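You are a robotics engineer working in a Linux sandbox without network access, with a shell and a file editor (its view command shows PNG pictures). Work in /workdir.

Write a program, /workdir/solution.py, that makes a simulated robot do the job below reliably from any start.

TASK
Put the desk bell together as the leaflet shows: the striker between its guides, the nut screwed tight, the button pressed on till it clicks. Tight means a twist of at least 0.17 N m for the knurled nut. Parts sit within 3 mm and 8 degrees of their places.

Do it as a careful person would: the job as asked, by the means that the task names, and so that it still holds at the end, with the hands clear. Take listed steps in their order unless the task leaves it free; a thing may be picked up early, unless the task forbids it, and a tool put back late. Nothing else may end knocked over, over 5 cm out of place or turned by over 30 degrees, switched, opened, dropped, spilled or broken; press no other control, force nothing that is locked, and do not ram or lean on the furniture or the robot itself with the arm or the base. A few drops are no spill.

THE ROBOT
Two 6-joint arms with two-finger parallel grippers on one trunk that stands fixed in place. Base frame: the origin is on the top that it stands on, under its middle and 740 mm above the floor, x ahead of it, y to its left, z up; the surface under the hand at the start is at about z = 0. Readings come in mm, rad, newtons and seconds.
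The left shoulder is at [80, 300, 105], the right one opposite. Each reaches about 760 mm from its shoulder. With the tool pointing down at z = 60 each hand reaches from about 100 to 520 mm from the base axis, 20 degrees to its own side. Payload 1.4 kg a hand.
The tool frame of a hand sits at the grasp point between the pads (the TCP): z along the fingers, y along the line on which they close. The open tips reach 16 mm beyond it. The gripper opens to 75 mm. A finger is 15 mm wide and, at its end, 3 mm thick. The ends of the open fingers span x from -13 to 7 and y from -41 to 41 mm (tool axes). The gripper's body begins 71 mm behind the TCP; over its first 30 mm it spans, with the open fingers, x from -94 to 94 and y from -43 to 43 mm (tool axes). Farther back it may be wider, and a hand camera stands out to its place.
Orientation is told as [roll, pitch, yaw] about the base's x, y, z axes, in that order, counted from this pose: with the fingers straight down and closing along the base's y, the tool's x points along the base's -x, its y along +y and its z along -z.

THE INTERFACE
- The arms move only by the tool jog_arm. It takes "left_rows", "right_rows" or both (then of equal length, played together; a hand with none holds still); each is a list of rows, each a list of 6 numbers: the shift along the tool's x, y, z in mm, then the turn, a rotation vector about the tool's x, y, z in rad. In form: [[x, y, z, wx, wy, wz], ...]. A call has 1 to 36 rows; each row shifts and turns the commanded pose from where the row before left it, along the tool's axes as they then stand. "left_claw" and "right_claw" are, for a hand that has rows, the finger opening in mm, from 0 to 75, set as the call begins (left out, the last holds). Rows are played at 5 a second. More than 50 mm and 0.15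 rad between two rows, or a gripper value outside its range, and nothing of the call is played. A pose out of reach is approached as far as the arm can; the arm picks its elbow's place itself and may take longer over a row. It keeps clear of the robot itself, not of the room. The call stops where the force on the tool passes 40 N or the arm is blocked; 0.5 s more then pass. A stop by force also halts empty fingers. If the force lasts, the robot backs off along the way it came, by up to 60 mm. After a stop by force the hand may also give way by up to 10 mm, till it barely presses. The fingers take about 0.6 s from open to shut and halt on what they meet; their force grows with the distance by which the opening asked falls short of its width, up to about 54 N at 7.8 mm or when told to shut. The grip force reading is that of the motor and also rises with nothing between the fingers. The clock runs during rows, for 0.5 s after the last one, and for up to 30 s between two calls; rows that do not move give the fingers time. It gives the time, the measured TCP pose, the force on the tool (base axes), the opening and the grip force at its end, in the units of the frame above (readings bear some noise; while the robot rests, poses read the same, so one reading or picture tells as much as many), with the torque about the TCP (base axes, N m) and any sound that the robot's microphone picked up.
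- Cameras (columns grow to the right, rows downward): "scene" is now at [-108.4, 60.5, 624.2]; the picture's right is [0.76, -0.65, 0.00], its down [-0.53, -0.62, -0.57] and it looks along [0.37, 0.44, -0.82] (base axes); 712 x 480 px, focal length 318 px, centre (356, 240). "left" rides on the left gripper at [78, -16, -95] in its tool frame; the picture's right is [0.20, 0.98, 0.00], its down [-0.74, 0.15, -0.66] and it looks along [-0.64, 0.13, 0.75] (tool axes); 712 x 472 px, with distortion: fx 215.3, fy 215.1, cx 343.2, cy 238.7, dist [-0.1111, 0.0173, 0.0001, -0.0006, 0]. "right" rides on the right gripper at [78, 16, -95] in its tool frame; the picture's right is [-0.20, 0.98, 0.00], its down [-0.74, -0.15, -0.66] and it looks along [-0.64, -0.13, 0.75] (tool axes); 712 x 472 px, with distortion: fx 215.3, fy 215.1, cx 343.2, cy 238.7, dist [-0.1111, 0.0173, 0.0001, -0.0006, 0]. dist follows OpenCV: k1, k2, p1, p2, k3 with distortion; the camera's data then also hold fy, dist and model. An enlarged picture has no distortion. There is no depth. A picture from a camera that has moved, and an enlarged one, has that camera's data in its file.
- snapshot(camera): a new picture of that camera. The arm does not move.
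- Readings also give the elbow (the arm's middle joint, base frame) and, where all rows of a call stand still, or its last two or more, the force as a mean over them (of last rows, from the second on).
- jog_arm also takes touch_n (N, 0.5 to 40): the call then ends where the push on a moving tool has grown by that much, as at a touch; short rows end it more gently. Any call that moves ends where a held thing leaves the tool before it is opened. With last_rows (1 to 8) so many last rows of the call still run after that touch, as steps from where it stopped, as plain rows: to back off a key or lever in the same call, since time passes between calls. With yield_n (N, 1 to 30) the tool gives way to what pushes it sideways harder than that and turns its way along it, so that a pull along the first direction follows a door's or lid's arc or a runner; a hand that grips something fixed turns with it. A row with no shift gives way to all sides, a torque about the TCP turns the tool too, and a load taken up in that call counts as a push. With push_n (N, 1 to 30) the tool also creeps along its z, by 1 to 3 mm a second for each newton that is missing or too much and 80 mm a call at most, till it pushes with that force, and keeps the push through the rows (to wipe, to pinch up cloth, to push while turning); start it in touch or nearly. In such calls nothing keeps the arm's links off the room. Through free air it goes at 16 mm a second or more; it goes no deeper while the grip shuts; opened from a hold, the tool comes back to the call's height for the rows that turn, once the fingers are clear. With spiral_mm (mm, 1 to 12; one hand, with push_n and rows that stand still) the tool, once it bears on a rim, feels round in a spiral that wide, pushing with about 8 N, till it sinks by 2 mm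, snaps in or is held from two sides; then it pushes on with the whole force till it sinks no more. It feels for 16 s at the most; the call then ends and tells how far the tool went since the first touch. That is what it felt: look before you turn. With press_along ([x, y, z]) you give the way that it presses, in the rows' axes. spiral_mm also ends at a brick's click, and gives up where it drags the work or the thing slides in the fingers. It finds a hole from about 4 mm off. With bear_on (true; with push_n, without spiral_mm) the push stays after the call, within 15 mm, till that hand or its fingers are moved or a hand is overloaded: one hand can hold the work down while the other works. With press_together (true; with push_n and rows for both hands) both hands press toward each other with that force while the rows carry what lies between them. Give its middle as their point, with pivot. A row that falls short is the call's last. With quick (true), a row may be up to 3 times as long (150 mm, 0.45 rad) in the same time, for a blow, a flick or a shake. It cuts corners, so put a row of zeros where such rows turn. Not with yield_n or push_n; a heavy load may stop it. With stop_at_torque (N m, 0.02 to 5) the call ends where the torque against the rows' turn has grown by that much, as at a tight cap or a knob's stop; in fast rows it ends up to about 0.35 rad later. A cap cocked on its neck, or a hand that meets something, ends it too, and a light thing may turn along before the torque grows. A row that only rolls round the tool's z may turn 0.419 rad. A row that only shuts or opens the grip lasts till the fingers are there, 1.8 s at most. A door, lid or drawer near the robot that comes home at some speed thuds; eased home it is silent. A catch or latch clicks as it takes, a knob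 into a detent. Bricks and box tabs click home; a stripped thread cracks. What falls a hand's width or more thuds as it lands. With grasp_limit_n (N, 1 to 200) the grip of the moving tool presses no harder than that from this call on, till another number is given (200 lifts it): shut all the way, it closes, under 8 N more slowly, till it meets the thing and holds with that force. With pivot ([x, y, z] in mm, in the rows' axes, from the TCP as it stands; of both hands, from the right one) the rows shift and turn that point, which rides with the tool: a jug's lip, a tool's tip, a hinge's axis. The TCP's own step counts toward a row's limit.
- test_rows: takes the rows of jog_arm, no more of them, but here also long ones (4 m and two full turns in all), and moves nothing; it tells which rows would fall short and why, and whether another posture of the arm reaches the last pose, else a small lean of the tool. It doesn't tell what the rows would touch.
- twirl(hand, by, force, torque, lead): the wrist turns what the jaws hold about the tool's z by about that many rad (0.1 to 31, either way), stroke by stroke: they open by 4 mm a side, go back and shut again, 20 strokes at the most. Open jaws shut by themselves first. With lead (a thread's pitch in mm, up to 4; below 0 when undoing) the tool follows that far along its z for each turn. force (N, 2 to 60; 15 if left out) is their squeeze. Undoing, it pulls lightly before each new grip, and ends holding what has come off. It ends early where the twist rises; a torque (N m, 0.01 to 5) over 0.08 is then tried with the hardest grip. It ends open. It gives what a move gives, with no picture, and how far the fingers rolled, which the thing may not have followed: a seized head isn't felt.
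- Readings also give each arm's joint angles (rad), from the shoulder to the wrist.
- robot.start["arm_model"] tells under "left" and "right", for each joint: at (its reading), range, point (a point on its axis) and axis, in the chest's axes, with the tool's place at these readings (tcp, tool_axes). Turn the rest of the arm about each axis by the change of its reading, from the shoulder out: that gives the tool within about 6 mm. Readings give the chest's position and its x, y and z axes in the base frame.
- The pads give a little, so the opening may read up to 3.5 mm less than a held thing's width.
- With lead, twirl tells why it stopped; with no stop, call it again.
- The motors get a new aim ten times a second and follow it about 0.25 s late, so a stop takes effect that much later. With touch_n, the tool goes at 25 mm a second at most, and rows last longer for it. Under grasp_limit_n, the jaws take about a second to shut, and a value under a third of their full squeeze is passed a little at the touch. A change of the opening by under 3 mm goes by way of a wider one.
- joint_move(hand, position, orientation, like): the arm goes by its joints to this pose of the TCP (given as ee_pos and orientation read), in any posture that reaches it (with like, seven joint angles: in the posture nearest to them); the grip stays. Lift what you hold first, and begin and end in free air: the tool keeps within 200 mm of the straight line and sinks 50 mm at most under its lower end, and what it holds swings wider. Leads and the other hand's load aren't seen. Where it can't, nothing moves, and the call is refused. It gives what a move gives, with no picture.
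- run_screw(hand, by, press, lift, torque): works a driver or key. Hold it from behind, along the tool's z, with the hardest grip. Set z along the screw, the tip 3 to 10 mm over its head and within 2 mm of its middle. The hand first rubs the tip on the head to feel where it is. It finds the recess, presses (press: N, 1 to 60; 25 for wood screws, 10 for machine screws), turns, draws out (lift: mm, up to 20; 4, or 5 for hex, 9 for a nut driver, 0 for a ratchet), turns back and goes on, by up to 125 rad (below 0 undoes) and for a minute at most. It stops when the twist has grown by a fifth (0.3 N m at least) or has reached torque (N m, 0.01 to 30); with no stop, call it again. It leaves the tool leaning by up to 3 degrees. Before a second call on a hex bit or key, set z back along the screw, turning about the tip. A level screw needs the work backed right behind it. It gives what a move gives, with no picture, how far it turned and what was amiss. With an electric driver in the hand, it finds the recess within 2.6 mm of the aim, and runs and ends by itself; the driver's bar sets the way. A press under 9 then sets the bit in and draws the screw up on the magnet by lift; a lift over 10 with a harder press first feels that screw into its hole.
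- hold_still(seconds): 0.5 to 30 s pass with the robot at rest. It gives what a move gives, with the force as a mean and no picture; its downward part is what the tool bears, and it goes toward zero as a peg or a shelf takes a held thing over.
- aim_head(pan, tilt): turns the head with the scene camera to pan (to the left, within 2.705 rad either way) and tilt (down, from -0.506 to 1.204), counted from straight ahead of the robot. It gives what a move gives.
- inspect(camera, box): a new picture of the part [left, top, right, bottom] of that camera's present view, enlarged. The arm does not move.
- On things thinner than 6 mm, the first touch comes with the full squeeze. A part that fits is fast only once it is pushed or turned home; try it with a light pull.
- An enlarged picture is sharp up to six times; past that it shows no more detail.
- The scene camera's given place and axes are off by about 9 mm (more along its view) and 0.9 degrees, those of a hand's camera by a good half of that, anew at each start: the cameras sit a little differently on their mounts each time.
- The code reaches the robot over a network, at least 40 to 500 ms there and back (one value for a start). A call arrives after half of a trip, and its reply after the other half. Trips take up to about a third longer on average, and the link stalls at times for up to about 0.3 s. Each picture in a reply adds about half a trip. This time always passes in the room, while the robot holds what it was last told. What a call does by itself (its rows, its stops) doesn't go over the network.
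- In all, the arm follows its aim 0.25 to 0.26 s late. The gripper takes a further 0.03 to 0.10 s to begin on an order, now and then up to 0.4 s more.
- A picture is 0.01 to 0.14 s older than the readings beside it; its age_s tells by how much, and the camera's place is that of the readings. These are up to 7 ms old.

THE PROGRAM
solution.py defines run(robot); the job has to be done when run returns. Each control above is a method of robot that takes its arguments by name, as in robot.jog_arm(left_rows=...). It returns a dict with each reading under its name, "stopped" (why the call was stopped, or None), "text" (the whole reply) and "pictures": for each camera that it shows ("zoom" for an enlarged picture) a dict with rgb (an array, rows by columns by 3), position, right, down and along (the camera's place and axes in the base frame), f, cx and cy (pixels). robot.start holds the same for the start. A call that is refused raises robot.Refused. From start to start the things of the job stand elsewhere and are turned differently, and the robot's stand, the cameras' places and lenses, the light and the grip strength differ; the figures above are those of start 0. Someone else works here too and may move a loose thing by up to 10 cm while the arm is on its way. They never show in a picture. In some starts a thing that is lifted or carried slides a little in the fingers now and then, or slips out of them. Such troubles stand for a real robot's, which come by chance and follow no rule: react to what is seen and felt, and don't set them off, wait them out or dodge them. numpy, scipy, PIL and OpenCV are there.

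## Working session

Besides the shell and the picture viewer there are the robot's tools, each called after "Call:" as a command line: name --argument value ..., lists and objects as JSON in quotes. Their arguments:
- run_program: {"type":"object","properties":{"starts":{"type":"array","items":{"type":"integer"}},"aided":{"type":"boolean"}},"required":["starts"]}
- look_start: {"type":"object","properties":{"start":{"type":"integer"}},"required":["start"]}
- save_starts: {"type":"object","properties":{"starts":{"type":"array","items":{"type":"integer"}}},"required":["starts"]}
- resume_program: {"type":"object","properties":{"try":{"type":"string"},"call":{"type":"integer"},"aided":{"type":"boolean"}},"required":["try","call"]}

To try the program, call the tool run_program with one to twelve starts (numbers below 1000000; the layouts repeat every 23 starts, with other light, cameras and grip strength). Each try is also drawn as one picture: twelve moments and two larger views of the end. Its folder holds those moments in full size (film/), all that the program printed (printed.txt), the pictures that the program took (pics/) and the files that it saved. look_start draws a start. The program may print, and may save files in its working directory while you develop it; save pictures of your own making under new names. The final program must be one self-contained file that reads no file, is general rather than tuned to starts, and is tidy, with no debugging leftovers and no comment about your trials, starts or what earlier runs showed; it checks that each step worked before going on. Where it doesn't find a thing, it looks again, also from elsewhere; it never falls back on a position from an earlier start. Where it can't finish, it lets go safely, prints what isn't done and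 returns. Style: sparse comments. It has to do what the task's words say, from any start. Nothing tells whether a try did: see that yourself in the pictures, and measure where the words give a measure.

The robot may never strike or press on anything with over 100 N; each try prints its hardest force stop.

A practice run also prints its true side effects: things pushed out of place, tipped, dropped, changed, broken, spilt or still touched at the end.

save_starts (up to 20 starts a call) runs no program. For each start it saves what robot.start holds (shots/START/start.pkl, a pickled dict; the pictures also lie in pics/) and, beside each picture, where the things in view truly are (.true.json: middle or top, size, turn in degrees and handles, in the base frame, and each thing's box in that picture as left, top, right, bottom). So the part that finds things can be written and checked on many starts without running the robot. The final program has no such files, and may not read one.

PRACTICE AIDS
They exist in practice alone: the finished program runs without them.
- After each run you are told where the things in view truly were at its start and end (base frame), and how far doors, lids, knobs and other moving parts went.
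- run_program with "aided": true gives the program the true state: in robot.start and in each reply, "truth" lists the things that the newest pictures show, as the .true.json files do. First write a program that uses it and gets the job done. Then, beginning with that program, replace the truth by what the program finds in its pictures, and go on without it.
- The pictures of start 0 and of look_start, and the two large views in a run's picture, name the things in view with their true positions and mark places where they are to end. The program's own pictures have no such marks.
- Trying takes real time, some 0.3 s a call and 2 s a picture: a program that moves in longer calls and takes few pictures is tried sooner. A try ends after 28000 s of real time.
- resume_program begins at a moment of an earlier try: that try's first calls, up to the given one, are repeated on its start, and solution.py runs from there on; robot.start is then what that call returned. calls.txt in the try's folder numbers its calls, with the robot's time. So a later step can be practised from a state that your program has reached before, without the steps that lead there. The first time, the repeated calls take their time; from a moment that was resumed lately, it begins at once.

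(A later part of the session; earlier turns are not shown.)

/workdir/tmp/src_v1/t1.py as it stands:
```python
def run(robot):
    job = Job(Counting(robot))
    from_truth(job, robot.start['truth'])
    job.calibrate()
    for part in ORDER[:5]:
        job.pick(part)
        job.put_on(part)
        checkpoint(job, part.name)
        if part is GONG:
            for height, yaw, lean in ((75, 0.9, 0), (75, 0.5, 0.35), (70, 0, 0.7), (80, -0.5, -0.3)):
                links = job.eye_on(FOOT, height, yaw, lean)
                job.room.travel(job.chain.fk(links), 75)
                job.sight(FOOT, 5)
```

```bash
cd /workdir && cat src/e_plan.py src/f_eye.py src/g_scout.py
```

```text
PAD = np.array([(6.4, 15.8), (-5.5, 15.6), (-29.4, -15), (6.7, -15)])
HULL = np.array([(x, y, z) for x in (-94, -60, -25, 10) for y in (-45, 0, 45) for z in (-71, -101, -140)]
                + [(x, y, z) for x in (45, 72, 98) for y in (-38, 6) for z in (-74, -120)], float)
TILTS = (0, 0.12, 0.25, 0.38, 0.5, 0.62, 0.72, -0.15, -0.3, -0.42)


def in_hand(tilt, tips):
    """The pose, in the tool's frame, of an upright thing with the lowest fingertip that high on it.
    Its x points to the camera's side, to which the hand leans by tilt."""
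    up, out = np.array([-np.sin(tilt), 0, -np.cos(tilt)]), np.array([np.cos(tilt), 0, -np.sin(tilt)])
    h, o = PAD @ up[::2], PAD @ out[::2]
    h, low = h - h.min() - 3, h.min()
    cuts = [o[i] + (o[i - 1] - o[i]) * h[i] / (h[i] - h[i - 1]) for i in range(4) if h[i] * h[i - 1] < 0]
    return pose(np.c_[out, np.cross(up, out), up], out * np.mean(cuts) + up * (low - tips))


class Grip:
    """A way to hold a part: its pose in the tool's frame, its width there, and whether it can go on the bell so."""

    def __init__(self, part, tilt, turn=0.0, hammer=False):
        self.part, self.tilt, self.width = part, tilt, 2 * (5.5 if hammer else part.radius)
        self.pose = in_hand(tilt, 7.2 if hammer else part.tips) @ upright(yaw=turn) @ upright(-HAMMER * hammer)
        self.on_table = part.tips == 0 and not hammer
        self.cost = 3 * abs(tilt) + 0.5 * abs(np.sin(turn)) + 0.3 * hammer
        self.fits = -18 * np.cos(turn) - 36 * max(tilt, 0) > 13.2 if hammer else True


def grips(part):
    if part is not STRIKER:
        return [Grip(part, t) for t in TILTS]
    return ([Grip(part, t, a) for t in TILTS for a in (0, -0.2, 0.2, -0.4, 0.4) if t < 0.4 or abs(a) < 0.3]
            + [Grip(part, t, PI + a, True) for t in TILTS for a in np.arange(-10, 10) * 0.31])


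def to_segment(P, a, b):
    s = np.clip((P - a) @ (b - a) / ((b - a) @ (b - a)), 0, 1)
    return np.linalg.norm(P - a - np.outer(s, b - a), axis=1)


class Room:
    """What stands where, and the ways for the hand between it."""

    def __init__(self, arm):
        self.arm, self.chain = arm, arm.chain
        self.places, self.leaflet = {}, None

    def to_leaflet(self, P):
        if self.leaflet is None:
            return np.full(len(P), 1e3)
        x, y, z = apply(inv(self.leaflet), P).T
        return np.max([abs(x) - 210, -y * 0.82 + z * 0.57 - 79, y - 97, z - 265], 0)

    def gap(self, links, opening, skip=(), load=None):
        """The least room, in mm, round the hand and what it carries."""
        T, _, joints = self.chain.frames(links)
        tips = [(x, s * (opening / 2 + y), z) for s in (-1, 1) for x, y, z in
                ((6, 2, 16), (-6, 2, 16), (7, 6, -5), (-22, 6, -5), (7, 14, -30), (-20, 14, -30), (-42, 8, -30), (7, 18, -52), (-58, 10, -52))]
        hull = apply(T, HULL)
        P = np.r_[hull, apply(T, tips if load is None else np.r_[tips, load])]
        base = np.r_[self.chain.base, 0]
        gaps = [hull[:, 2] - 8, self.to_leaflet(P) - 15, self.to_leaflet(joints[2:]) - 60,
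                to_segment(np.r_[P, joints[3:]], np.zeros(3), np.array([-165.0, 0, 600])) - 55,
                to_segment(P, base, base + 100 * UP) - 42, to_segment(P, joints[1], joints[2]) - 30]
        for part, W in self.places.items():
            if part not in skip:
                d = np.linalg.norm(P[:, :2] - W[:2, 3], axis=1)
                for radius, top in {FOOT: ((42, 13), (29, 45), (12, 78)), STRIKER: ((24, 15),)}.get(part, ((part.radius, part.height),)):
                    gaps.append(np.maximum(d - radius, P[:, 2] - W[2, 3] - top) - 5)
        return min(g.min() for g in gaps)

    def stances(self, W, grip, rise, turning, side=0.0):
        """Tool poses for a grip on a thing at W from which it can rise that far, as (cost, pose), the best first."""
        found, back = [], inv(grip.pose)
        for a in np.arange(-16, 16) * PI / 16 if turning else [0]:
            T = W @ upright(yaw=a) @ back
            links = self.chain.rough(T)
            slack = self.arm.slack(links)
            if slack > 0:
                slack = min(slack, self.arm.slack(self.chain.rough(shifted(T, rise * UP))))
            if slack > 0:
                found.append((0.4 * abs(abs(links[5]) - side) + 8 * max(0.12 - slack, 0) + 1.5 * max(0.75 - links[2], 0), T))
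        return sorted(found, key=lambda c: c[0])

    def stance(self, W, grip, rise, turning, side=0.0, skip=()):
        best = None
        for cost, T in self.stances(W, grip, rise, turning, side):
            if best and cost > best[0]:
                break
            gap = min(self.gap(self.chain.rough(shifted(T, z * UP)), min(75, grip.width + 16), skip) for z in (0, rise))
            cost += 0.05 * max(20 - gap, 0)
            if gap > 0 and (not best or cost < best[0]) and self.allows([shifted(T, z * UP) for z in (rise, rise / 2, -2)]):
                best = cost, T
        return best

    def allows(self, poses):
        """Whether the robot would take these tool poses, even a little nearer to its base."""
        r, az = self.chain.polar(poses[0][:3, 3])
        out = np.array([np.cos(az), np.sin(az), 0])
        path = [self.chain.rough(shifted(T, -7 * out)) for T in poses]
        lead_in = [np.r_[-az, -0.3, 1.75, 1.4, PI / 2, 0]]
        return all(q is not None for q in path) and self.arm.allows(lead_in + path, 1)

    def raised(self, T, rise):
        """True joint angles for the pose lifted, leaning outward as far as the arm needs."""
        az, tip = self.chain.polar(T[:3, 3])[1], apply(T, TIP)
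        for lean in np.arange(0, 1.0, 0.08):
            R = rot(np.array([np.sin(az), -np.cos(az), 0]) * lean) @ T[:3, :3]
            links = self.chain.rough(pose(R, tip + rise * UP - R @ TIP))
            if self.arm.slack(links) > -0.02:
                return links

    def way(self, B, opening, load=None):
        """Stations from here to the tool pose B: up, across and down."""
        A, a, b = self.arm.tool, self.arm.links, self.chain.solve(B)
        low = [apply(T, [TIP] if load is None else np.r_[[TIP], load])[:, 2].min() for T in (A, B)]
        ends = min(self.gap(q, opening, load=load) for q in (a, b))
        best = None
        for height, inward in itertools.product((80, 110, 150, 200), (0, 1)):
            high = [self.raised(T, height - z) if z < height - 3 else q for T, z, q in zip((A, B), low, (a, b))]
            if any(q is None for q in high):
                continue
            if inward:
                drawn = [np.r_[q[0], -0.3, 1.75, 1.4, PI / 2, q[5]] for q in high]
                high = [high[0]] + drawn + [high[1]]
            across = np.concatenate([np.linspace(p, q, 2 + int(abs(q - p).max() / 0.07)) for p, q in zip(high, high[1:])])
            dip = min(apply(self.chain.fk(q), [TIP] if load is None else np.r_[[TIP], load])[:, 2].min() for q in across)
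            gap = min(min(self.gap(q, opening, load=load) for q in across), dip - 66)
            if (not best or gap > best[0]) and self.arm.allows(across[np.linspace(0, len(across) - 1, 24).astype(int)]):
                best = gap, [a] + high + [b]
                if gap >= np.clip(ends, 0, 6):
                    break
        if not best or best[0] < min(ends, 0) - 8:
            raise Again('no clear way for the arm')
        return best[1]

    def travel(self, B, opening=None, load=None):
        if self.arm.adrift:
            self.arm.rest()
        stations, path = self.way(B, max(opening or 0, self.arm.width), load), []
        for a, b in zip(stations, stations[1:]):
            if abs(b - a).max() > 0.003:
                path += self.arm.swing(a, b)
        options = {} if opening is None else {'left_claw': float(opening)}
        if not self.arm.follow(path or [stations[-1]], **options):
            raise Again('the arm was stopped on its way')


def corners(part, margin):
    x1 = 24 if part is STRIKER else part.radius
    ring = np.array([(np.cos(a), np.sin(a), 0) for a in np.arange(8) * PI / 4]) * (x1 + margin)
    return np.r_[ring, ring * (0.5 if part is FOOT else 1) + UP * (part.height + margin / 2)]


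class Eye:
    """Close looks with the hand's camera: at a part where it stands, at the bell, at what the hand holds."""

    def __init__(self, robot):
        self.robot, self.arm = robot, Arm(robot)
        self.body, self.chain, self.room = self.arm.body, self.arm.chain, Room(self.arm)
        self.places, self.built = self.room.places, {}
        self.held, self.hold = None, None
        self.yaws, self.votes = np.arange(360) * PI / 180, np.zeros(360)

    def in_the_way(self):
        tool = inv(self.body.mount)
        return [(fingers(self.arm.width), tool)] + ([(self.held.solids, tool @ self.hold)] if self.held else [])

    def stack(self, without=None):
        return FOOT.solids + [Lathe(np.c_[solid.r, solid.z, solid.sharp], solid.at + UP * height, 0.7)
                              for part, height in self.built.items() if part is not without for solid in part.solids]

    def on_bell(self, height, yaw=0.0):
        return self.places[FOOT] @ upright(UP * height, yaw)

    def gauge_fingers(self):
        T = inv(self.body.mount)
        view = View(self.arm.picture(apply(T, [(x, y, z) for x, z in ((0, 28), (15, -40), (-35, -15)) for y in (-60, 60)])))
        solids = fingers(self.arm.width, -0.15)
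        T, share = view.find(solids, at_depths(T, TIP, np.arange(0.9, 1.1, 0.015)), 12, lean=0.006, spin=0.006, reaches=(10, 6, 4, 3, 2, 2))
        self.note('fingers', view, [(solids, T)], share, (inv(T) @ inv(self.body.seat))[:3, 3])
        if share > 0.45:
            self.body.seat = inv(T)
        return share > 0.45

    def frame(self, part, doubt):
        points = corners(part, doubt + 4)
        if part is FOOT and PLUNGER in self.built:
            points = np.r_[points, corners(BUTTON, doubt + 4) + UP * BUTTON.seat]
        points = apply(inv(self.arm.camera) @ self.places[part], points)
        if self.held:
            points = np.r_[points, apply(inv(self.body.mount) @ self.hold, corners(self.held, 4))]
        return View(self.arm.picture(points))

    def sight(self, part, doubt=3.0, view=None, first=False):
        """Looks for a part within doubt mm of where it should be, and corrects its place and the arm's model."""
        view, arm, body = view or self.frame(part, doubt), self.arm, self.body
        W, hiding = self.places[part], self.in_the_way()
        T = inv(arm.camera) @ W
        spread = 0.01 + 0.6 * doubt / np.linalg.norm(T[:3, 3]) + 0.08 * first
        scales = 1 + 0.022 * np.arange(-round(spread / 0.022), round(spread / 0.022) + 1)
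        turns = (0,) if part is not STRIKER or doubt < 5 else (-0.2, -0.1, 0, 0.1, 0.2)
        guesses = [G for a in turns for G in at_depths(T @ upright(yaw=a), part.middle, scales)]
        solids = self.stack() if part is FOOT else part.showing
        lean = 0.1 if first else 0.02 if part in (FOOT, PLUNGER) else 0.004
        T, share = view.find(solids, guesses, doubt, hiding, lean=lean, spin=0.1 if part is STRIKER else 1e-3,
                             reaches=(12, 8, 5, 3, 2, 2) if first else (6, 4, 3, 2, 2))
        point = POST_TOP * UP if part is FOOT else part.middle * UP
        seen = apply(T, point)
        ok = share > 0.4
        if ok:
            facts = arm.q, arm.aim, seen, point[2], 0.003 if part is FOOT else 0.008, T[:3, 2] if part is FOOT else None
            ok = body.thing is part and body.learn(*facts)
            if not ok:
                body.expect(part, np.r_[apply(arm.camera, seen)[:2], W[2, 3] if part is not FOOT else 0], 50, 0.2)
                ok = body.learn(*facts)
        if ok:
            self.places[part] = upright(body.x[27:], yaw_of(arm.camera @ T) if part is STRIKER else yaw_of(W))
            if part is FOOT and not self.built:
                self.vote(view, T, np.linalg.norm((self.places[part] - W)[:2, 3]) > 8)
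        else:
            body.thing = None
        self.note(part.name, view, [(solids + ([GUIDES] if part is FOOT else []), T @ upright(yaw=yaw_of(self.places[part]) - yaw_of(arm.camera @ T)), hiding)], share, ok,
                  self.places[part][:3, 3], np.degrees(yaw_of(self.places[part])), 'moved', (self.places[part] - W)[:3, 3], 'sur', getattr(body, 'surprise', 0),
                  'scale', np.linalg.norm(apply(inv(arm.camera), self.places[part][:3, 3] + point)) / np.linalg.norm(seen))
        return ok

    def vote(self, view, T, anew):
        """Adds this picture's evidence for the guides' direction."""
        T = T @ upright(yaw=-yaw_of(self.arm.camera @ T))
        maps, votes = np.array(view.maps(1)), []
        for a in self.yaws:
            G = T @ upright(yaw=a)
            u = view.pixel(apply(G, GUIDES.P))
            d = view.pixel(apply(G, GUIDES.P + 0.1 * GUIDES.D)) - u
            way = np.round(np.arctan2(-d[:, 0], d[:, 1]) * 12 / PI).astype(int) % 12
            x, y = np.clip(np.round(u), 0, view.size - 1).astype(int).T
            votes.append(maps[way, y, x].mean())
        self.votes = self.votes * (not anew) + np.array(votes) - np.median(votes)
        k = self.votes.argmax()
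        a, b, c = self.votes[[k - 1, k, (k + 1) % 360]]
        self.places[FOOT] = upright(self.places[FOOT][:3, 3], self.yaws[k] + 0.5 * (a - c) / (a - 2 * b + c) * PI / 180)
        far = abs(wrap(self.yaws - self.yaws[k])) > 0.15
        self.note('vote', None, None, np.argmax(votes), np.max(votes) - np.median(votes), 'sum', k, b, self.votes[far].max())

    def vantage(self, p, height, yaw, lean=0.0):
        """True joint angles with the fingertips that high, from which the camera sees the point well."""
        R = (upright(yaw=self.chain.polar(p)[1] + PI + yaw) @ inv(in_hand(lean, 0)))[:3, :3]
        T = pose(R, np.r_[p[:2], height] - R @ TIP - 0.3 * (height - 50) * unit(R[:, 0] * [1, 1, 0]))
        links = self.room.raised(T, 0)
        if links is not None and self.room.gap(links, 75) > 5 and self.room.allows([self.chain.fk(links)]):
            return links

    def look_in_hand(self, view=None, doubt=2.5):
        part, tool = self.held, inv(self.body.mount)
        view = view or View(self.arm.picture(apply(tool @ self.hold, corners(part, doubt + 4))))
        hiding, grasp = self.in_the_way()[:1], UP * (part.tips + 3) if part is PLUNGER else part.middle
        T, share = view.find(part.solids, at_depths(tool @ self.hold, grasp, (0.98, 1, 1.02)), doubt, hiding, lean=0.02, spin=0.05 if part is STRIKER else 1e-3)
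        hold = self.body.mount @ T
        D = inv(self.hold) @ hold
        self.note('held ' + part.name, view, [(part.solids, T, hiding)], share, 'd', apply(D, grasp) - grasp, np.degrees(rotvec(D[:3, :3])), 'y', apply(hold, grasp * UP)[1],
                  'scale', np.linalg.norm(apply(tool @ self.hold, grasp)) / np.linalg.norm(apply(T, grasp)))
        if share > 0.35:
            was, now = apply(tool @ self.hold, grasp), apply(T, grasp)
            self.hold = self.body.mount @ at_depths(T, grasp, [1 + 0.7 * (np.linalg.norm(was) / np.linalg.norm(now) - 1)])[0]
        return share > 0.35

    def look_on_bell(self, part, view, heights):
        """How high a part sits on the post and how it is turned against the guides; None where it isn't seen there."""
        F = inv(self.arm.camera) @ self.places[FOOT]
        hiding = self.in_the_way() + [(self.stack(part), F)]
        T, share = view.find(part.solids, [F @ upright(UP * z) for z in heights], 1.5, hiding, lean=0.02, spin=0.05 if part is STRIKER else 1e-3)
        eye, mark = inv(F)[:3, 3], part.middle * UP if part is not STRIKER else 4 * UP
        ray = apply(inv(F) @ T, mark) - eye
        nearest = eye - ray * (eye[:2] @ ray[:2]) / (ray[:2] @ ray[:2])
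        self.note('on bell ' + part.name, view, [(part.solids, T, hiding)], share, nearest - mark, (inv(F) @ T)[:3, 3], np.degrees(rotvec((inv(F) @ T)[:3, :3])))
        if share > 0.35 and np.linalg.norm(nearest[:2]) < 2:
            return nearest[2] - mark[2], yaw_of(inv(F) @ T)


class Scout(Eye):
    pass
```

```bash
cd /workdir && cat src/h_job.py src/z_dev.py src/t1.py; cat lib.py ov.py view.py tab.py
```

```text
class Job(Scout):
    def calibrate(self):
        """Learns the arm's errors from the foot, seen from several sides."""
        seen, gauged = 0, False
        for height, yaw, lean in ((125, 0, 0.2), (95, 0.9, 0), (90, 1.7, 0), (100, 1.3, 0.4), (90, 0, -0.15), (95, -1.0, 0.35), (88, -1.6, 0)):
            links = self.vantage(self.places[FOOT][:3, 3], height, yaw, lean)
            if links is not None:
                self.room.travel(self.chain.fk(links), 75)
                gauged = gauged or self.gauge_fingers()
                seen += self.sight(FOOT, 10 if seen else 35, first=not seen)
        self.note('body', None, None, self.body.x[:27] * 1000)

    def meeting(self, part):
        """The height on the bell at which a part first meets it."""
        return PLUNGER.seat + PLUNGER.height if part is BUTTON else POST_TOP

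    def bell_stance(self, grip):
        part = grip.part
        rise = self.meeting(part) + 12 - part.entry - part.seat
        return self.room.stance(self.on_bell(part.seat), grip, rise, part is not STRIKER, 1.4, [FOOT, part])

    def table_stance(self, W, grip):
        return self.room.stance(W, grip, 28, grip.part is not STRIKER, skip=[grip.part])

    def choose(self, part, W, then):
        """The best grip and tool pose on a part at W among those that also have the stance that `then` gives."""
        best = None
        for grip in sorted(grips(part), key=lambda g: g.cost):
            if best and grip.cost > best[0]:
                break
            take = self.table_stance(W, grip)
            put = take and then(grip)
            if put and (not best or grip.cost + take[0] + put[0] < best[0]):
                best = grip.cost + take[0] + put[0], grip, take[1]
        return best and best[1:]

    def for_bell(self, grip):
        return grip.fits and self.bell_stance(grip)

    def move(self, T, speed=50, free=True):
        if not self.arm.line(T, speed, free=free):
            raise Again('the arm was stopped')

    def confirm(self, part, doubt, view=None):
        """Sights a part, or else searches for it; the step is begun anew where it has been moved."""
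        was = self.places[part]
        if not (self.sight(part, doubt, view) or self.sight(part, doubt + 15)):
            self.places.pop(part)
            raise Again(f'the {part.name} is not where it was')
        if np.linalg.norm((self.places[part] - was)[:2, 3]) > doubt + 8:
            raise Again(f'the {part.name} has moved')

    def pick(self, part, grip, T):
        arm = self.arm
        self.note('grip', None, None, part.name, grip.tilt, grip.width, self.chain.rough(T))
        relative = inv(self.places[part]) @ T
        self.room.travel(self.chain.fk(self.room.raised(T, 55)), min(75, grip.width + 18))
        self.confirm(part, 20)
        for rise in (part.height - part.tips + 10, 2.5):
            self.move(shifted(self.places[part] @ relative, UP * rise))
            self.confirm(part, 3)
        grasp = grip.pose[:3, 3]
        for _ in range(3):
            miss = self.places[part][:3, 3] - apply(arm.tool, grasp)
            self.note('miss', None, None, miss)
            if np.linalg.norm(miss[:2]) > 1.0:
                arm.centre(grasp, self.places[part][:3, 3], 0.9, 3)
                miss = self.places[part][:3, 3] - apply(arm.tool, grasp)
            if miss[2] > -1.0:
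                break
            arm.sink(grasp, -miss[2] + 1.0 * grip.on_table)
        self.confirm(part, 3)
        self.note('before', None, None, (inv(grip.pose) @ inv(arm.tool) @ self.places[part])[:3, 3])
        arm.grip(0, 6, grasp_limit_n=part.squeeze)
        self.note('shut', None, None, arm.width, arm.reply['left_gripper_force'])
        if abs(arm.width + 1 - grip.width) > 3:
            arm.grip(min(75, grip.width + 18))
            raise Again(f'the fingers missed the {part.name}')
        self.hold = inv(arm.tool) @ self.places.pop(part)
        self.hold[1, 3] -= apply(self.hold, HAMMER * (grip.width < 2 * part.radius))[1]
        self.held, self.grip, self.body.thing = part, grip, None
        self.look_in_hand()
        self.move(shifted(arm.tool, 26 * UP), 40)
        self.check_hold()

    def check_hold(self, view=None):
        if self.arm.width < self.grip.width - 4 or not (self.look_in_hand(view) or self.look_in_hand(doubt=8)):
            raise Again(f'the {self.held.name} is not held as it was')

    def load(self):
        return apply(self.hold, np.r_[corners(self.held, 0), [np.zeros(3)]])

    def let_go(self):
        self.arm.grip(self.grip.width + 10, 2)
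        self.held = None

    def look_at_work(self, doubt=2):
        """Gives the held part's pose in the bell's frame."""
        view = self.frame(FOOT, doubt)
        self.check_hold(view)
        self.confirm(FOOT, doubt, view)
        return inv(self.places[FOOT]) @ self.arm.tool @ self.hold

    def over(self, height, turn):
        return self.on_bell(height, turn) @ inv(self.hold)

    def thread(self, part, turn):
        """Lines the held part up with the post and lowers it until it has entered."""
        arm, meet = self.arm, self.meeting(part) - part.entry
        for _ in range(4):
            self.move(self.over(meet + 5, turn), 25)
            for _ in range(4):
                self.look_at_work()
                point, target = apply(self.hold, UP * part.entry), apply(self.places[FOOT], UP * self.meeting(part))
                miss = arm.aside(point, target)
                self.note('aside', None, None, miss, 'gap', (apply(arm.tool, point) - target)[2], 'lean', np.degrees((arm.tool @ self.hold)[:2, 2]))
                if np.linalg.norm(miss) < 0.55:
                    break
                arm.centre(point, target, 0.4, spin=15 * (part is STRIKER))
                self.note('centred', None, None, arm.aside(point, target))
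            arm.sink(point, (apply(arm.tool, point) - target)[2] + 6)
            self.body.touched(0.3)
            P = self.look_at_work()
            self.note('entered', None, None, apply(P, UP * part.entry) - UP * self.meeting(part), arm.reply['left_wrist_force'])
            if apply(P, UP * part.entry)[2] < self.meeting(part) - 2.2 or part is BUTTON:
                return
        raise Again(f'the {part.name} did not go on')

    def put_on(self, part):
        arm = self.arm
        stance = self.bell_stance(self.grip)
        if not stance:
            raise Again('the bell is out of reach with this grip')
        turn = yaw_of(inv(self.places[FOOT]) @ stance[1] @ self.grip.pose)
        self.room.travel(self.over(max(self.meeting(part) - part.entry, POST_TOP) + 11, turn), load=self.load())
        self.look_at_work(8)
        self.thread(part, turn)
        if part is BUTTON:
            self.press(turn)
        elif part is not NUT:
            if part is STRIKER:
                self.move(self.over(part.seat + 10, turn), 30, False)
                P = self.look_at_work()
                self.note('yaw', None, None, np.degrees(yaw_of(P)), apply(P, [[0, 0, 0], HAMMER]))
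            self.move(self.over(part.seat - 0.5, turn), 30, False)
        self.body.touched(0.5)
        P = self.look_at_work()
        self.note('seated', None, None, P[:3, 3], part.seat, arm.reply['left_wrist_force'])
        self.let_go()
        self.built[part] = part.seat + 5 * (part is NUT)
        self.move(shifted(arm.tool, UP * max(10, self.meeting(part) + 8 - apply(arm.tool, TIP)[2])))
        view = self.frame(FOOT, 3)
        self.confirm(FOOT, 3, view)
        self.look_on_bell(part, view, self.built[part] + np.array([-2, 0, 2, 4]))

    def press(self, turn):
        arm = self.arm
        point, start = apply(self.places[FOOT], UP * BUTTON.seat), arm.links
        for force in (5, 10, 15, 20, 25, 30):
            arm.bear([start] * 3, point, [force - 2.5, force])
            self.note('press', None, None, force, arm.reply['left_wrist_force'], (inv(self.places[FOOT]) @ arm.tool @ self.hold)[:3, 3], [l for l in arm.heard.split('\n') if not l.startswith(('left', 'right', 'chest', 'head', 'time'))])
            if 'click' in arm.heard:
                break
        arm.relax()

    def sweep(self):
        """The grip on the nut and the turns about the post that give the hand its longest stroke."""
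        ahead = self.chain.polar(self.places[FOOT][:3, 3])[1] + PI - yaw_of(self.places[FOOT])
        options = []
        for grip in grips(NUT):
            def free(turn):
                links = self.chain.rough(self.on_bell(NUT.seat + 1, turn) @ inv(grip.pose))
                return self.arm.slack(links) > 0.05 and links[2] > 0.55 and self.room.gap(links, 38, [FOOT]) > 0

            runs = [list(run) for ok, run in itertools.groupby(ahead + np.arange(30, -31, -1) * 0.1, free) if ok]
            options += [(len(run) - 6 * grip.cost, grip, run) for run in runs if len(run) > 4]
        for _, grip, run in sorted(options, key=lambda o: -o[0]):
            if self.room.allows([self.on_bell(NUT.seat, turn) @ inv(grip.pose) for turn in run[::2]]):
                return grip, run[0], run[-1]
        raise Failed('the nut is out of reach')

    def arc(self, T, angles):
        return [self.chain.solve(self.on_bell(0, a) @ inv(self.places[FOOT]) @ T) for a in angles]

    def screw(self):
        """Turns the nut stroke by stroke, bearing on it so that the foot stays put, until the twist is high."""
        arm = self.arm
        grip, first, last = self.sweep()
        self.note('sweep', None, None, grip.tilt, first - last)
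        grasp, level = grip.pose[:3, 3], NUT.seat + 1
        self.room.travel(self.on_bell(level + 22, first) @ inv(grip.pose), 38)
        self.confirm(FOOT, 8)
        self.move(self.on_bell(level + 1, first) @ inv(grip.pose), 30)
        for _ in range(int(50 / (first - last)) + 1):
            view = self.frame(FOOT, 4)
            self.confirm(FOOT, 4, view)
            seen = self.look_on_bell(NUT, view, self.built[NUT] + np.array([-2, 0, 2]))
            if seen:
                self.built[NUT] = seen[0]
            axis = apply(self.places[FOOT], UP * level)
            miss = axis - apply(arm.tool, grasp)
            if abs(miss[2]) > 1.5:
                arm.sink(grasp, -miss[2])
            arm.centre(grasp, axis, 0.7, 3)
            self.note('regrip', None, None, miss, axis - apply(arm.tool, grasp))
            if abs(arm.grip(0, 5, grasp_limit_n=200) + 1 - grip.width) > 3:
                arm.grip(38)
                raise Again('the fingers missed the nut')
            path = self.arc(arm.tool, np.arange(0, last - first - 0.01, -0.1))
            arm.bear(path[:1] * 3, axis, [10, 18])
            tight, twists = False, []
            for i in range(0, len(path) - 1, 4):
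                done = arm.bear(path[i:i + 5], axis, 18)
                twists.append(arm.reply['left_ft_torque'][2])
                tight = twists[-1] > 0.42
                if tight or not done:
                    break
            self.note('twists', None, None, twists, arm.reply['left_wrist_force'], arm.width)
            arm.relax()
            arm.grip(38, 2)
            self.body.touched(0.7)
            if tight:
                break
            self.built[NUT] = max(NUT.seat - 0.5, self.built[NUT] - 0.2 * (first - last))
            self.confirm(FOOT, 4)
            turn = yaw_of(inv(self.places[FOOT]) @ arm.tool @ grip.pose)
            back = first - last + wrap(last - turn)
            ease = 0.5 - 0.5 * np.cos(np.linspace(0, PI, int(back / 0.09) + 4))
            arm.follow(self.arc(self.on_bell(level, turn) @ inv(grip.pose), back * ease[1:]))
        self.built[NUT] = NUT.seat - 0.5
        self.move(shifted(arm.tool, UP * 20))
        view = self.frame(FOOT, 3)
        self.confirm(FOOT, 3, view)
        self.look_on_bell(NUT, view, self.built[NUT] + np.array([-2, 0, 2, 4]))
        if not tight:
            raise Failed('the nut is not tight')


import pickle, time, base64, zlib
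np.set_printoptions(precision=2, suppress=True, linewidth=200)
COUNT, LOG = [0], []
class Counting:
    def __init__(self, robot, calls=0):
        self._r, self.calls, self.zooms, self.start, self.Refused = robot, calls, 0, robot.start, robot.Refused
    def __getattr__(self, name):
        f = getattr(self._r, name)
        def g(*a, **k):
            r = f(*a, **k)
            self.calls += 1
            if name == 'inspect':
                r['pictures']['zoom']['n'] = self.zooms
                self.zooms += 1
            return r
        return g
_init = View.__init__
def _vinit(self, pic):
    _init(self, pic); self.n = pic.get('n')
View.__init__ = _vinit
def _note(self, tag, view, items, *facts):
    if view is not None:
        COUNT[0] += 1
        im = (255 * np.clip(view.rgb / 255. * 1.3, 0, 1) ** 0.7).astype(np.uint8)
        for it in items:
            P, u, n = view.draw(it[0], it[1], it[2] if len(it) > 2 else ())
            for x in u: im[int(round(x[1])), int(round(x[0]))] = (0, 255, 0)
        cv2.imwrite('o%03d_%s.jpg' % (COUNT[0], tag.replace(' ', '_')), im[..., ::-1], [cv2.IMWRITE_JPEG_QUALITY, 88])
        LOG.append(dict(id=COUNT[0], tag=tag, n=view.n, T=items[0][1] if items else None, camera=self.arm.camera, mount=self.body.mount, width=self.arm.width, hold=self.hold,
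                        held=self.held and self.held.name, places={p.name: W for p, W in self.places.items()}, built=[p.name for p in self.built], q=self.arm.q, aim=self.arm.aim))
        pickle.dump(LOG, open('fits.pkl', 'wb'))
        tag = '[%d] %s' % (COUNT[0], tag)
    print('%6.1f' % self.arm.reply['time'], tag, *[('%.3f' % f if isinstance(f, float) else str(f).replace('\n', '')) for f in facts])
Job.note = _note
NAMES = {'bell foot': FOOT, 'bell striker': STRIKER, 'bell spacer': SPACER, 'fibre washer': WASHER, 'bell gong': GONG, 'knurled nut': NUT, 'bell plunger': PLUNGER, 'bell button': BUTTON}
BY = {p.name: p for p in NAMES.values()}
def from_truth(job, truth):
    for t in truth:
        if t['name'] in NAMES:
            part = NAMES[t['name']]
            W = upright(np.r_[t['centre'][:2], part.rest], np.radians(t['yaw']))
            job.places[part] = W @ upright([-7.5, 0, 0]) if part is STRIKER else W
        if t['name'] == 'bell leaflet':
            job.room.leaflet = upright(np.r_[t['centre'][:2], 0], np.radians(t['yaw']))
def _plain(v):
    if isinstance(v, Part): return ('PART', v.name)
    if isinstance(v, Grip): return ('GRIP', _plain(v.__dict__))
    if isinstance(v, dict): return {_plain(k): _plain(x) for k, x in v.items() if not (isinstance(k, str) and k in ('robot', 'arm', 'body', 'chain', 'room', 'places', 'pictures', 'lens', 'truth', 'scout'))}
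    if isinstance(v, list): return [_plain(x) for x in v]
    return v
def _back(v):
    if isinstance(v, tuple) and len(v) == 2 and isinstance(v[0], str):
        if v[0] == 'PART': return BY[v[1]]
        g = Grip.__new__(Grip); g.__dict__.update(_back(v[1])); return g
    if isinstance(v, dict): return {_back(k): _back(x) for k, x in v.items()}
    if isinstance(v, list): return [_back(x) for x in v]
    return v
def checkpoint(job, name):
    s = _plain(job.robot.start)
    s['pictures'] = {c: dict(p, rgb=np.zeros(p['rgb'].shape, np.uint8)) for c, p in job.robot.start['pictures'].items()}
    d = dict(start=s, calls=job.robot.calls, job=_plain(job.__dict__), arm=_plain(job.arm.__dict__), body=_plain(job.body.__dict__), room=_plain(job.room.__dict__), places=_plain(job.places))
    open('cp_%s.txt' % name, 'w').write(base64.b64encode(zlib.compress(pickle.dumps(d))).decode())
    print('checkpoint', name, 'after call', job.robot.calls)
def restore(robot, text):
    d = pickle.loads(zlib.decompress(base64.b64decode(text)))
    r = Counting(robot, d['calls']); r.start = d['start']
    job = Job(r)
    for o, k in ((job, 'job'), (job.arm, 'arm'), (job.body, 'body'), (job.room, 'room')): o.__dict__.update(_back(d[k]))
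    job.places.update(_back(d['places']))
    return job
def run(robot):
    job = restore(robot, CP)
    job.built = {p: p.seat for p in job.built}
    job.arm.adrift = False
    for part in ORDER[4:]:
        job.pick(part, *job.choose(part, job.places[part], job.for_bell))
        checkpoint(job, 'picked' + part.name)
        job.put_on(part)
        checkpoint(job, part.name)
        if part is NUT:
            job.screw()
            checkpoint(job, 'tight')
import pickle,json,time,glob,sys,os
exec(''.join(open(f).read() for f in sorted(glob.glob('/workdir/src/[a-h]_*.py'))))
from view import mont
np.set_printoptions(precision=2,suppress=True,linewidth=200)
def rundir(run): return glob.glob(f'/workdir/runs/{run}*')[0]
def load_pic(f):
    d=json.load(open(f[:-4]+'.json')); d['rgb']=cv2.imread(f)[...,::-1].copy(); return d
def zooms(run): return sorted(glob.glob(rundir(run)+'/pics/*_zoom.png'),key=lambda f:int(os.path.basename(f).split('_')[0]))
def fit_entry(run,i):
    L=pickle.load(open(rundir(run)+'/fits.pkl','rb')); e=[e for e in L if e['id']==i][0]; Z=zooms(run)
    return e,load_pic(Z[e['n']+len(Z)-1-max(x['n'] for x in L if x['n'] is not None)])
def over(view,items,sc=1):
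    im=(255*np.clip(view.rgb/255.*1.3,0,1)**0.7).astype(np.uint8)
    im=cv2.resize(im,None,fx=sc,fy=sc,interpolation=cv2.INTER_CUBIC)
    for it in items:
        P,u,n=view.draw(it[0],it[1],it[2] if len(it)>2 else ())
        for x in (u+0.5)*sc-0.5: im[int(round(x[1])),int(round(x[0]))]=(0,255,0)
    return im
from scipy.optimize import least_squares
def fit_shape(make, p0, sig, views, lean=0.03, rounds=(8,6,4,3,2,2), prior=None):
    """views: [(View, T, hiding)]"""
    p=np.array(p0,float); Ts=[T for _,T,_ in views]; T0=list(Ts)
    for reach in rounds:
        data=[]
        for (v,_,hid),T in zip(views,Ts):
            S=make(p); P,u,n=v.draw(S,T,hid); off,g=v.probe(u,n,reach)
            # derivative of the outline wrt params through nearest neighbours on the normal
            from scipy.spatial import cKDTree
            Jp=[]
            for k in range(len(p)):
                d=p.copy(); d[k]+=0.05; P2,u2,n2=v.draw(make(d),T,hid)
                dist,i=cKDTree(np.c_[u2,8*abs(n2)]).query(np.c_[u,8*abs(n)])
                Jp.append(np.where(dist<3,((u2[i]-u)*n).sum(1)/0.05,0))
            X=apply(T,P); a=np.c_[n,-(n*X[:,:2]).sum(1)/X[:,2]]*(v.f/X[:,2:])@T[:3,:3]
            data.append((off,g**2/(g**2+0.07**2),np.array(Jp).T,np.c_[a,np.cross(P,a)]))
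        def res(x):
            r=[(p+x[:len(p)]-p0)/sig]
            for j,(off,w,Jp,Jt) in enumerate(data):
                d=x[len(p)+6*j:len(p)+6*j+6]
                D=inv(T0[j])@Ts[j]
                r+= [np.sqrt(w)*(Jp@x[:len(p)]+Jt@d-off)/(0.3*reach),(rotvec(D[:3,:3])+d[3:])/np.array([lean,lean,1e-3])]
                if prior: r.append(prior(j,Ts[j]@pose(rot(d[3:]),d[:3])))
            return np.concatenate(r)
        x=least_squares(res,np.zeros(len(p)+6*len(Ts)),loss='cauchy').x
        Ts=[T@pose(rot(x[len(p)+6*j+3:len(p)+6*j+6]),x[len(p)+6*j:len(p)+6*j+3]) for j,T in enumerate(Ts)]; p=p+x[:len(p)]
        print(reach,p)
    return p,Ts
import sys,glob,cv2,numpy as np
from view import mont
run=glob.glob(f'runs/{sys.argv[1]}*')[0]
ids=[]
for a in sys.argv[2:]:
    if '-' in a: x,y=a.split('-'); ids+=list(range(int(x),int(y)+1))
    else: ids.append(int(a))
fs=[glob.glob(f'{run}/o{i:03d}_*.jpg')[0] for i in ids]
n=len(fs); cols=1 if n==1 else 2 if n<=4 else 3 if n<=9 else 4
mont([cv2.imread(f)[...,::-1] for f in fs],'tmp/ov.png',cols,{1:1.5,2:1,3:0.8,4:0.62}[cols],[f.split('/')[-1] for f in fs])
import pickle,sys,cv2,numpy as np
def mont(ims,out,cols=2,sc=1.0,labels=None,gain=None):
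    o=[]
    for k,im in enumerate(ims):
        im=np.ascontiguousarray(im[...,::-1]) if im.ndim==3 else cv2.cvtColor(im,cv2.COLOR_GRAY2BGR)
        if gain: im=(255*np.clip(im/255.*gain,0,1)**0.75).astype(np.uint8)
        im=cv2.resize(im,None,fx=sc,fy=sc,interpolation=cv2.INTER_AREA if sc<1 else cv2.INTER_CUBIC)
        if labels: cv2.putText(im,str(labels[k]),(3,12),0,0.45,(0,255,255),1)
        o.append(im)
    h=max(i.shape[0] for i in o);w=max(i.shape[1] for i in o)
    M=np.zeros(((len(o)+cols-1)//cols*h,cols*w,3),np.uint8)
    for k,i in enumerate(o): M[k//cols*h:k//cols*h+i.shape[0],k%cols*w:k%cols*w+i.shape[1]]=i
    cv2.imwrite(out,M)
import json,pickle,glob
import numpy as np
for s in list(range(26))+[46,47]:
    T={}
    for c in ['scene','left','right']:
        for t in json.load(open(f'shots/{s}/pics/000_{c}.true.json'))['things']: T[t['name']]=t
    st=pickle.load(open(f'shots/{s}/start.pkl','rb'))
    print(s,'L',st['left_ee_pos'],st['left_orientation'],'R',st['right_ee_pos'],st['right_orientation'],'head',st['head pan, tilt'],st['pictures']['scene']['position'],st['pictures']['scene']['f'], st['arm_model']['left']['point'][0], st['arm_model']['right']['point'][0])
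    print('    ',' | '.join(f"{n.split()[-1]} {[int(x) for x in t['centre']]} {int(t['yaw'])} t{t['tilt']}" for n,t in T.items()))
    print('    ',' | '.join(f"{n.split()[-1]} {[int(x) for x in t['size']]}" for n,t in T.items()))
```

```bash
cd /workdir && python tab.py | cut -c1-420 | head -40
```

```text
0 L [399.8, 292.2, 129.2] [-0.019, -0.003, 0.005] R [304.9, -248.0, 301.9] [0.347, -0.997, -0.19] head [0.866, 0.958] [-108.4   60.5  624.2] 317.7 [60.0, 300.0, -40.9] [60.0, -300.0, -40.9]
     foot [376, 316, 28] -31 t0 | striker [333, 417, 8] 178 t0 | spacer [422, 439, 11] 176 t0 | washer [515, 464, 16] -131 t0 | gong [199, 180, 14] 120 t0 | plunger [581, 539, 36] -131 t2 | nut [257, 392, 5] -163 t0 | button [155, 297, 6] 129 t0 | leaflet [563, 111, 133] -135 t0 | board [548, 502, 13] -131 t0
     foot [84, 84, 55] | striker [33, 17, 15] | spacer [17, 16, 22] | washer [22, 21, 4] | gong [58, 58, 28] | plunger [9, 9, 55] | nut [25, 24, 10] | button [16, 16, 12] | leaflet [420, 193, 265] | board [150, 60, 26]
1 L [186.9, 628.2, 112.1] [-0.007, 0.009, 0.023] R [304.1, -247.6, 303.2] [0.353, -0.997, -0.195] head [0.817, 0.998] [-107.4   55.9  621.1] 270.7 [60.0, 300.0, -40.9] [60.0, -300.0, -40.9]
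     foot [280, 373, 28] -81 t0 | striker [419, 412, 8] 60 t0 | spacer [530, 391, 11] -171 t0 | gong [242, 221, 14] 153 t0 | plunger [578, 538, 36] -152 t2 | nut [311, 278, 5] -50 t0 | button [144, 317, 6] -152 t0 | board [534, 515, 13] -152 t0
     foot [84, 84, 55] | striker [33, 17, 15] | spacer [17, 16, 22] | gong [58, 58, 28] | plunger [9, 9, 55] | nut [25, 24, 10] | button [16, 16, 12] | board [150, 60, 26]
2 L [157.2, 537.9, 132.3] [-0.012, 0.019, 0.014] R [303.2, -248.6, 303.3] [0.347, -1.0, -0.192] head [0.874, 0.918] [-107.2   63.   627.5] 354.4 [60.0, 300.0, -40.9] [60.0, -300.0, -40.9]
     foot [413, 333, 28] 160 t0 | striker [418, 502, 8] -34 t0 | spacer [273, 352, 11] 157 t0 | washer [490, 439, 16] -155 t0 | gong [307, 270, 14] -77 t0 | plunger [581, 480, 36] -155 t2 | nut [230, 397, 5] -108 t0 | button [128, 243, 6] -107 t0 | board [536, 460, 13] -155 t0
     foot [84, 84, 55] | striker [33, 17, 15] | spacer [17, 16, 22] | washer [22, 21, 4] | gong [58, 58, 28] | plunger [9, 9, 55] | nut [25, 24, 10] | button [16, 16, 12] | board [150, 60, 26]
3 L [187.1, 626.2, 106.5] [-0.015, 0.009, 0.021] R [302.9, -243.6, 301.8] [0.373, -0.988, -0.192] head [1.007, 0.911] [-115.8   69.9  628. ] 344.3 [60.0, 300.0, -40.9] [60.0, -300.0, -40.9]
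     foot [350, 391, 28] -56 t0 | striker [315, 533, 8] -163 t0 | spacer [429, 475, 11] 80 t0 | washer [512, 432, 16] -124 t0 | gong [239, 451, 14] 44 t0 | plunger [568, 514, 36] -124 t2 | nut [269, 256, 5] -170 t0 | button [171, 179, 6] 106 t0 | board [540, 473, 13] -124 t0
     foot [84, 84, 55] | striker [33, 17, 15] | spacer [17, 16, 22] | washer [22, 21, 4] | gong [58, 58, 28] | plunger [9, 9, 55] | nut [25, 24, 10] | button [16, 16, 12] | board [150, 60, 26]
4 L [400.4, 291.8, 125.3] [-0.021, -0.005, 0.007] R [304.3, -248.1, 301.9] [0.345, -0.995, -0.19] head [0.391, 1.005] [-89.6  29.  620.5] 273.2 [60.0, 300.0, -40.9] [60.0, -300.0, -40.9]
     foot [406, 314, 28] 146 t0 | striker [445, 419, 8] -57 t0 | spacer [330, 610, 11] 2 t0 | gong [266, 244, 14] -13 t0 | nut [224, 367, 5] 73 t0 | button [109, 219, 6] 23 t0 | leaflet [631, 203, 133] -133 t0 | board [557, 476, 13] -118 t0
     foot [84, 84, 55] | striker [33, 17, 15] | spacer [17, 16, 22] | gong [58, 58, 28] | nut [25, 24, 10] | button [16, 16, 12] | leaflet [420, 193, 265] | board [150, 60, 26]
5 L [157.6, 536.3, 138.0] [-0.016, 0.016, 0.017] R [303.9, -248.1, 302.7] [0.351, -0.995, -0.197] head [0.291, 1.04] [-89.6  21.2 617.9] 352.2 [60.0, 300.0, -40.9] [60.0, -300.0, -40.9]
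     foot [257, 363, 28] -12 t0 | striker [418, 524, 8] 160 t0 | spacer [468, 331, 11] -111 t0 | washer [541, 447, 16] -112 t0 | gong [394, 283, 14] -27 t0 | plunger [578, 539, 36] -112 t2 | nut [209, 231, 5] -144 t0 | button [137, 335, 6] 11 t0 | board [559, 494, 13] -112 t0
     foot [84, 84, 55] | striker [33, 17, 15] | spacer [17, 16, 22] | washer [22, 21, 4] | gong [58, 58, 28] | plunger [9, 9, 55] | nut [25, 24, 10] | button [16, 16, 12] | board [150, 60, 26]
6 L [398.4, 291.9, 135.9] [-0.021, 0.002, 0.007] R [303.7, -247.7, 302.3] [0.353, -0.991, -0.195] head [0.63, 0.96] [-95.8  46.8 624.2] 364.3 [60.0, 300.0, -40.9] [60.0, -300.0, -40.9]
     foot [262, 364, 28] 149 t0 | striker [441, 408, 8] 125 t0 | spacer [336, 428, 11] -52 t0 | washer [478, 504, 16] -102 t0 | gong [416, 307, 14] 150 t0 | plunger [500, 601, 36] -102 t2 | nut [300, 237, 5] -137 t0 | button [154, 204, 6] -72 t0 | leaflet [553, 121, 133] -132 t0 | board [488, 553, 13] -102 t0
     foot [84, 84, 55] | striker [33, 17, 15] | spacer [17, 16, 22] | washer [22, 21, 4] | gong [58, 58, 28] | plunger [9, 9, 55] | nut [25, 24, 10] | button [16, 16, 12] | leaflet [420, 193, 265] | board [150, 60, 26]
7 L [398.3, 291.7, 131.2] [-0.024, 0.003, 0.004] R [302.7, -243.6, 302.5] [0.375, -0.991, -0.192] head [0.637, 1.026] [-100.1   44.4  618.9] 340.8 [60.0, 300.0, -40.9] [60.0, -300.0, -40.9]
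     foot [290, 346, 28] -85 t0 | striker [271, 460, 8] 160 t0 | spacer [484, 540, 11] -20 t0 | washer [441, 347, 16] -118 t0 | gong [238, 207, 14] 8 t0 | plunger [488, 434, 36] -118 t2 | nut [171, 108, 5] -104 t0 | button [162, 189, 6] -135 t0 | board [464, 391, 13] -118 t0 | leaflet [490, 101, 133] -125 t0
     foot [84, 84, 55] | striker [33, 17, 15] | spacer [17, 16, 22] | washer [22, 21, 4] | gong [58, 58, 28] | plunger [9, 9, 55] | nut [25, 24, 10] | button [16, 16, 12] | board [150, 60, 26] | leaflet [420, 193, 265]
8 L [399.5, 292.5, 130.5] [-0.017, 0.0, 0.005] R [302.4, -243.8, 303.4] [0.377, -0.993, -0.196] head [0.923, 1.014] [-114.5   60.2  619.9] 271.7 [60.0, 300.0, -40.9] [60.0, -300.0, -40.9]
     foot [221, 127, 28] 98 t0 | striker [299, 369, 8] 177 t0 | spacer [363, 449, 11] -25 t0 | washer [310, 279, 16] -153 t0 | gong [148, 241, 14] 55 t0 | plunger [398, 325, 36] -153 t2 | nut [115, 70, 5] 23 t0 | button [-8, 249, 6] -35 t0 | board [354, 302, 13] -153 t0 | leaflet [357, -45, 133] -147 t0
     foot [84, 84, 55] | striker [33, 17, 15] | spacer [17, 16, 22] | washer [22, 21, 4] | gong [58, 58, 28] | plunger [9, 9, 55] | nut [25, 24, 10] | button [16, 16, 12] | board [150, 60, 26] | leaflet [420, 193, 265]
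9 L [399.9, 291.8, 128.4] [-0.021, -0.002, 0.007] R [297.1, -248.1, 283.1] [0.344, -0.914, -0.206] head [0.178, 0.997] [-84.4  13.6 621.2] 325.9 [60.0, 300.0, -40.9] [60.0, -300.0, -40.9]
     foot [200, 138, 28] 132 t0 | spacer [318, 335, 11] -152 t0 | washer [384, 278, 16] -132 t0 | gong [287, 236, 14] -117 t0 | plunger [450, 352, 36] -132 t2 | nut [147, 216, 5] -34 t0 | button [107, 28, 6] 168 t0 | board [417, 315, 13] -132 t0 | leaflet [368, -33, 133] -138 t0
     foot [84, 84, 55] | spacer [17, 16, 22] | washer [22, 21, 4] | gong [58, 58, 28] | plunger [9, 9, 55] | nut [25, 24, 10] | button [16, 16, 12] | board [150, 60, 26] | leaflet [420, 193, 265]
10 L [398.1, 292.4, 140.1] [-0.021, 0.002, 0.009] R [304.2, -247.3, 301.5] [0.354, -0.991, -0.195] head [0.22, 1.037] [-88.   16.  618.2] 360.6 [60.0, 300.0, -40.9] [60.0, -300.0, -40.9]
     foot [235, 174, 28] -118 t0 | striker [172, 316, 8] -123 t0 | spacer [140, 221, 11] 76 t0 | washer [412, 274, 16] -108 t0 | gong [170, 70, 14] -14 t0 | plunger [442, 368, 36] -108 t2 | nut [80, 136, 5] 11 t0 | button [23, 166, 6] -121 t0 | board [427, 321, 13] -108 t0 | leaflet [445, 30, 133] -123 t0
     foot [84, 84, 55] | striker [33, 17, 15] | spacer [17, 16, 22] | washer [22, 21, 4] | gong [58, 58, 28] | plunger [9, 9, 55] | nut [25, 24, 10] | button [16, 16, 12] | board [150, 60, 26] | leaflet [420, 193, 265]
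11 L [157.5, 535.5, 125.8] [-0.019, 0.016, 0.016] R [302.8, -243.2, 302.2] [0.379, -0.988, -0.194] head [0.421, 0.789] [-77.6  36.7 638.7] 269.2 [60.0, 300.0, -40.9] [60.0, -300.0, -40.9]
     foot [421, 333, 28] -166 t0 | striker [278, 403, 8] -177 t0 | spacer [422, 522, 11] -174 t0 | gong [289, 193, 14] 55 t0 | nut [212, 389, 5] -33 t0 | button [166, 196, 6] -71 t0 | leaflet [470, 96, 133] -129 t0 | board [577, 440, 13] -168 t0
     foot [84, 84, 55] | striker [33, 17, 15] | spacer [17, 16, 22] | gong [58, 58, 28] | nut [25, 24, 10] | button [16, 16, 12] | leaflet [420, 193, 265] | board [150, 60, 26]
12 L [157.7, 536.8, 135.3] [-0.016, 0.016, 0.016] R [305.0, -247.5, 301.9] [0.365, -0.991, -0.213] head [0.435, 0.983] [-89.4  32.8 622.4] 330.6 [60.0, 300.0, -40.9] [60.0, -300.0, -40.9]
     foot [285, 145, 28] 62 t0 | striker [249, 495, 8] 167 t0 | spacer [583, 450, 11] 129 t0 | washer [384, 399, 16] -129 t0 | gong [259, 322, 14] 5 t0 | plunger [447, 476, 36] -129 t2 | nut [151, 196, 5] -159 t0 | button [101, 123, 6] 105 t0 | board [416, 438, 13] -129 t0 | leaflet [485, 40, 133] -139 t0
     foot [84, 84, 55] | striker [33, 17, 15] | spacer [17, 16, 22] | washer [22, 21, 4] | gong [58, 58, 28] | plunger [9, 9, 55] | nut [25, 24, 10] | button [16, 16, 12] | board [150, 60, 26] | leaflet [420, 193, 265]
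13 L [186.0, 626.6, 106.4] [-0.014, 0.014, 0.021] R [303.4, -243.1, 302.7] [0.377, -0.991, -0.192] head [0.969, 1.058] [-119.1   59.6  616.7] 296.1 [60.0, 300.0, -40.9] [60.0, -300.0, -40.9]
```

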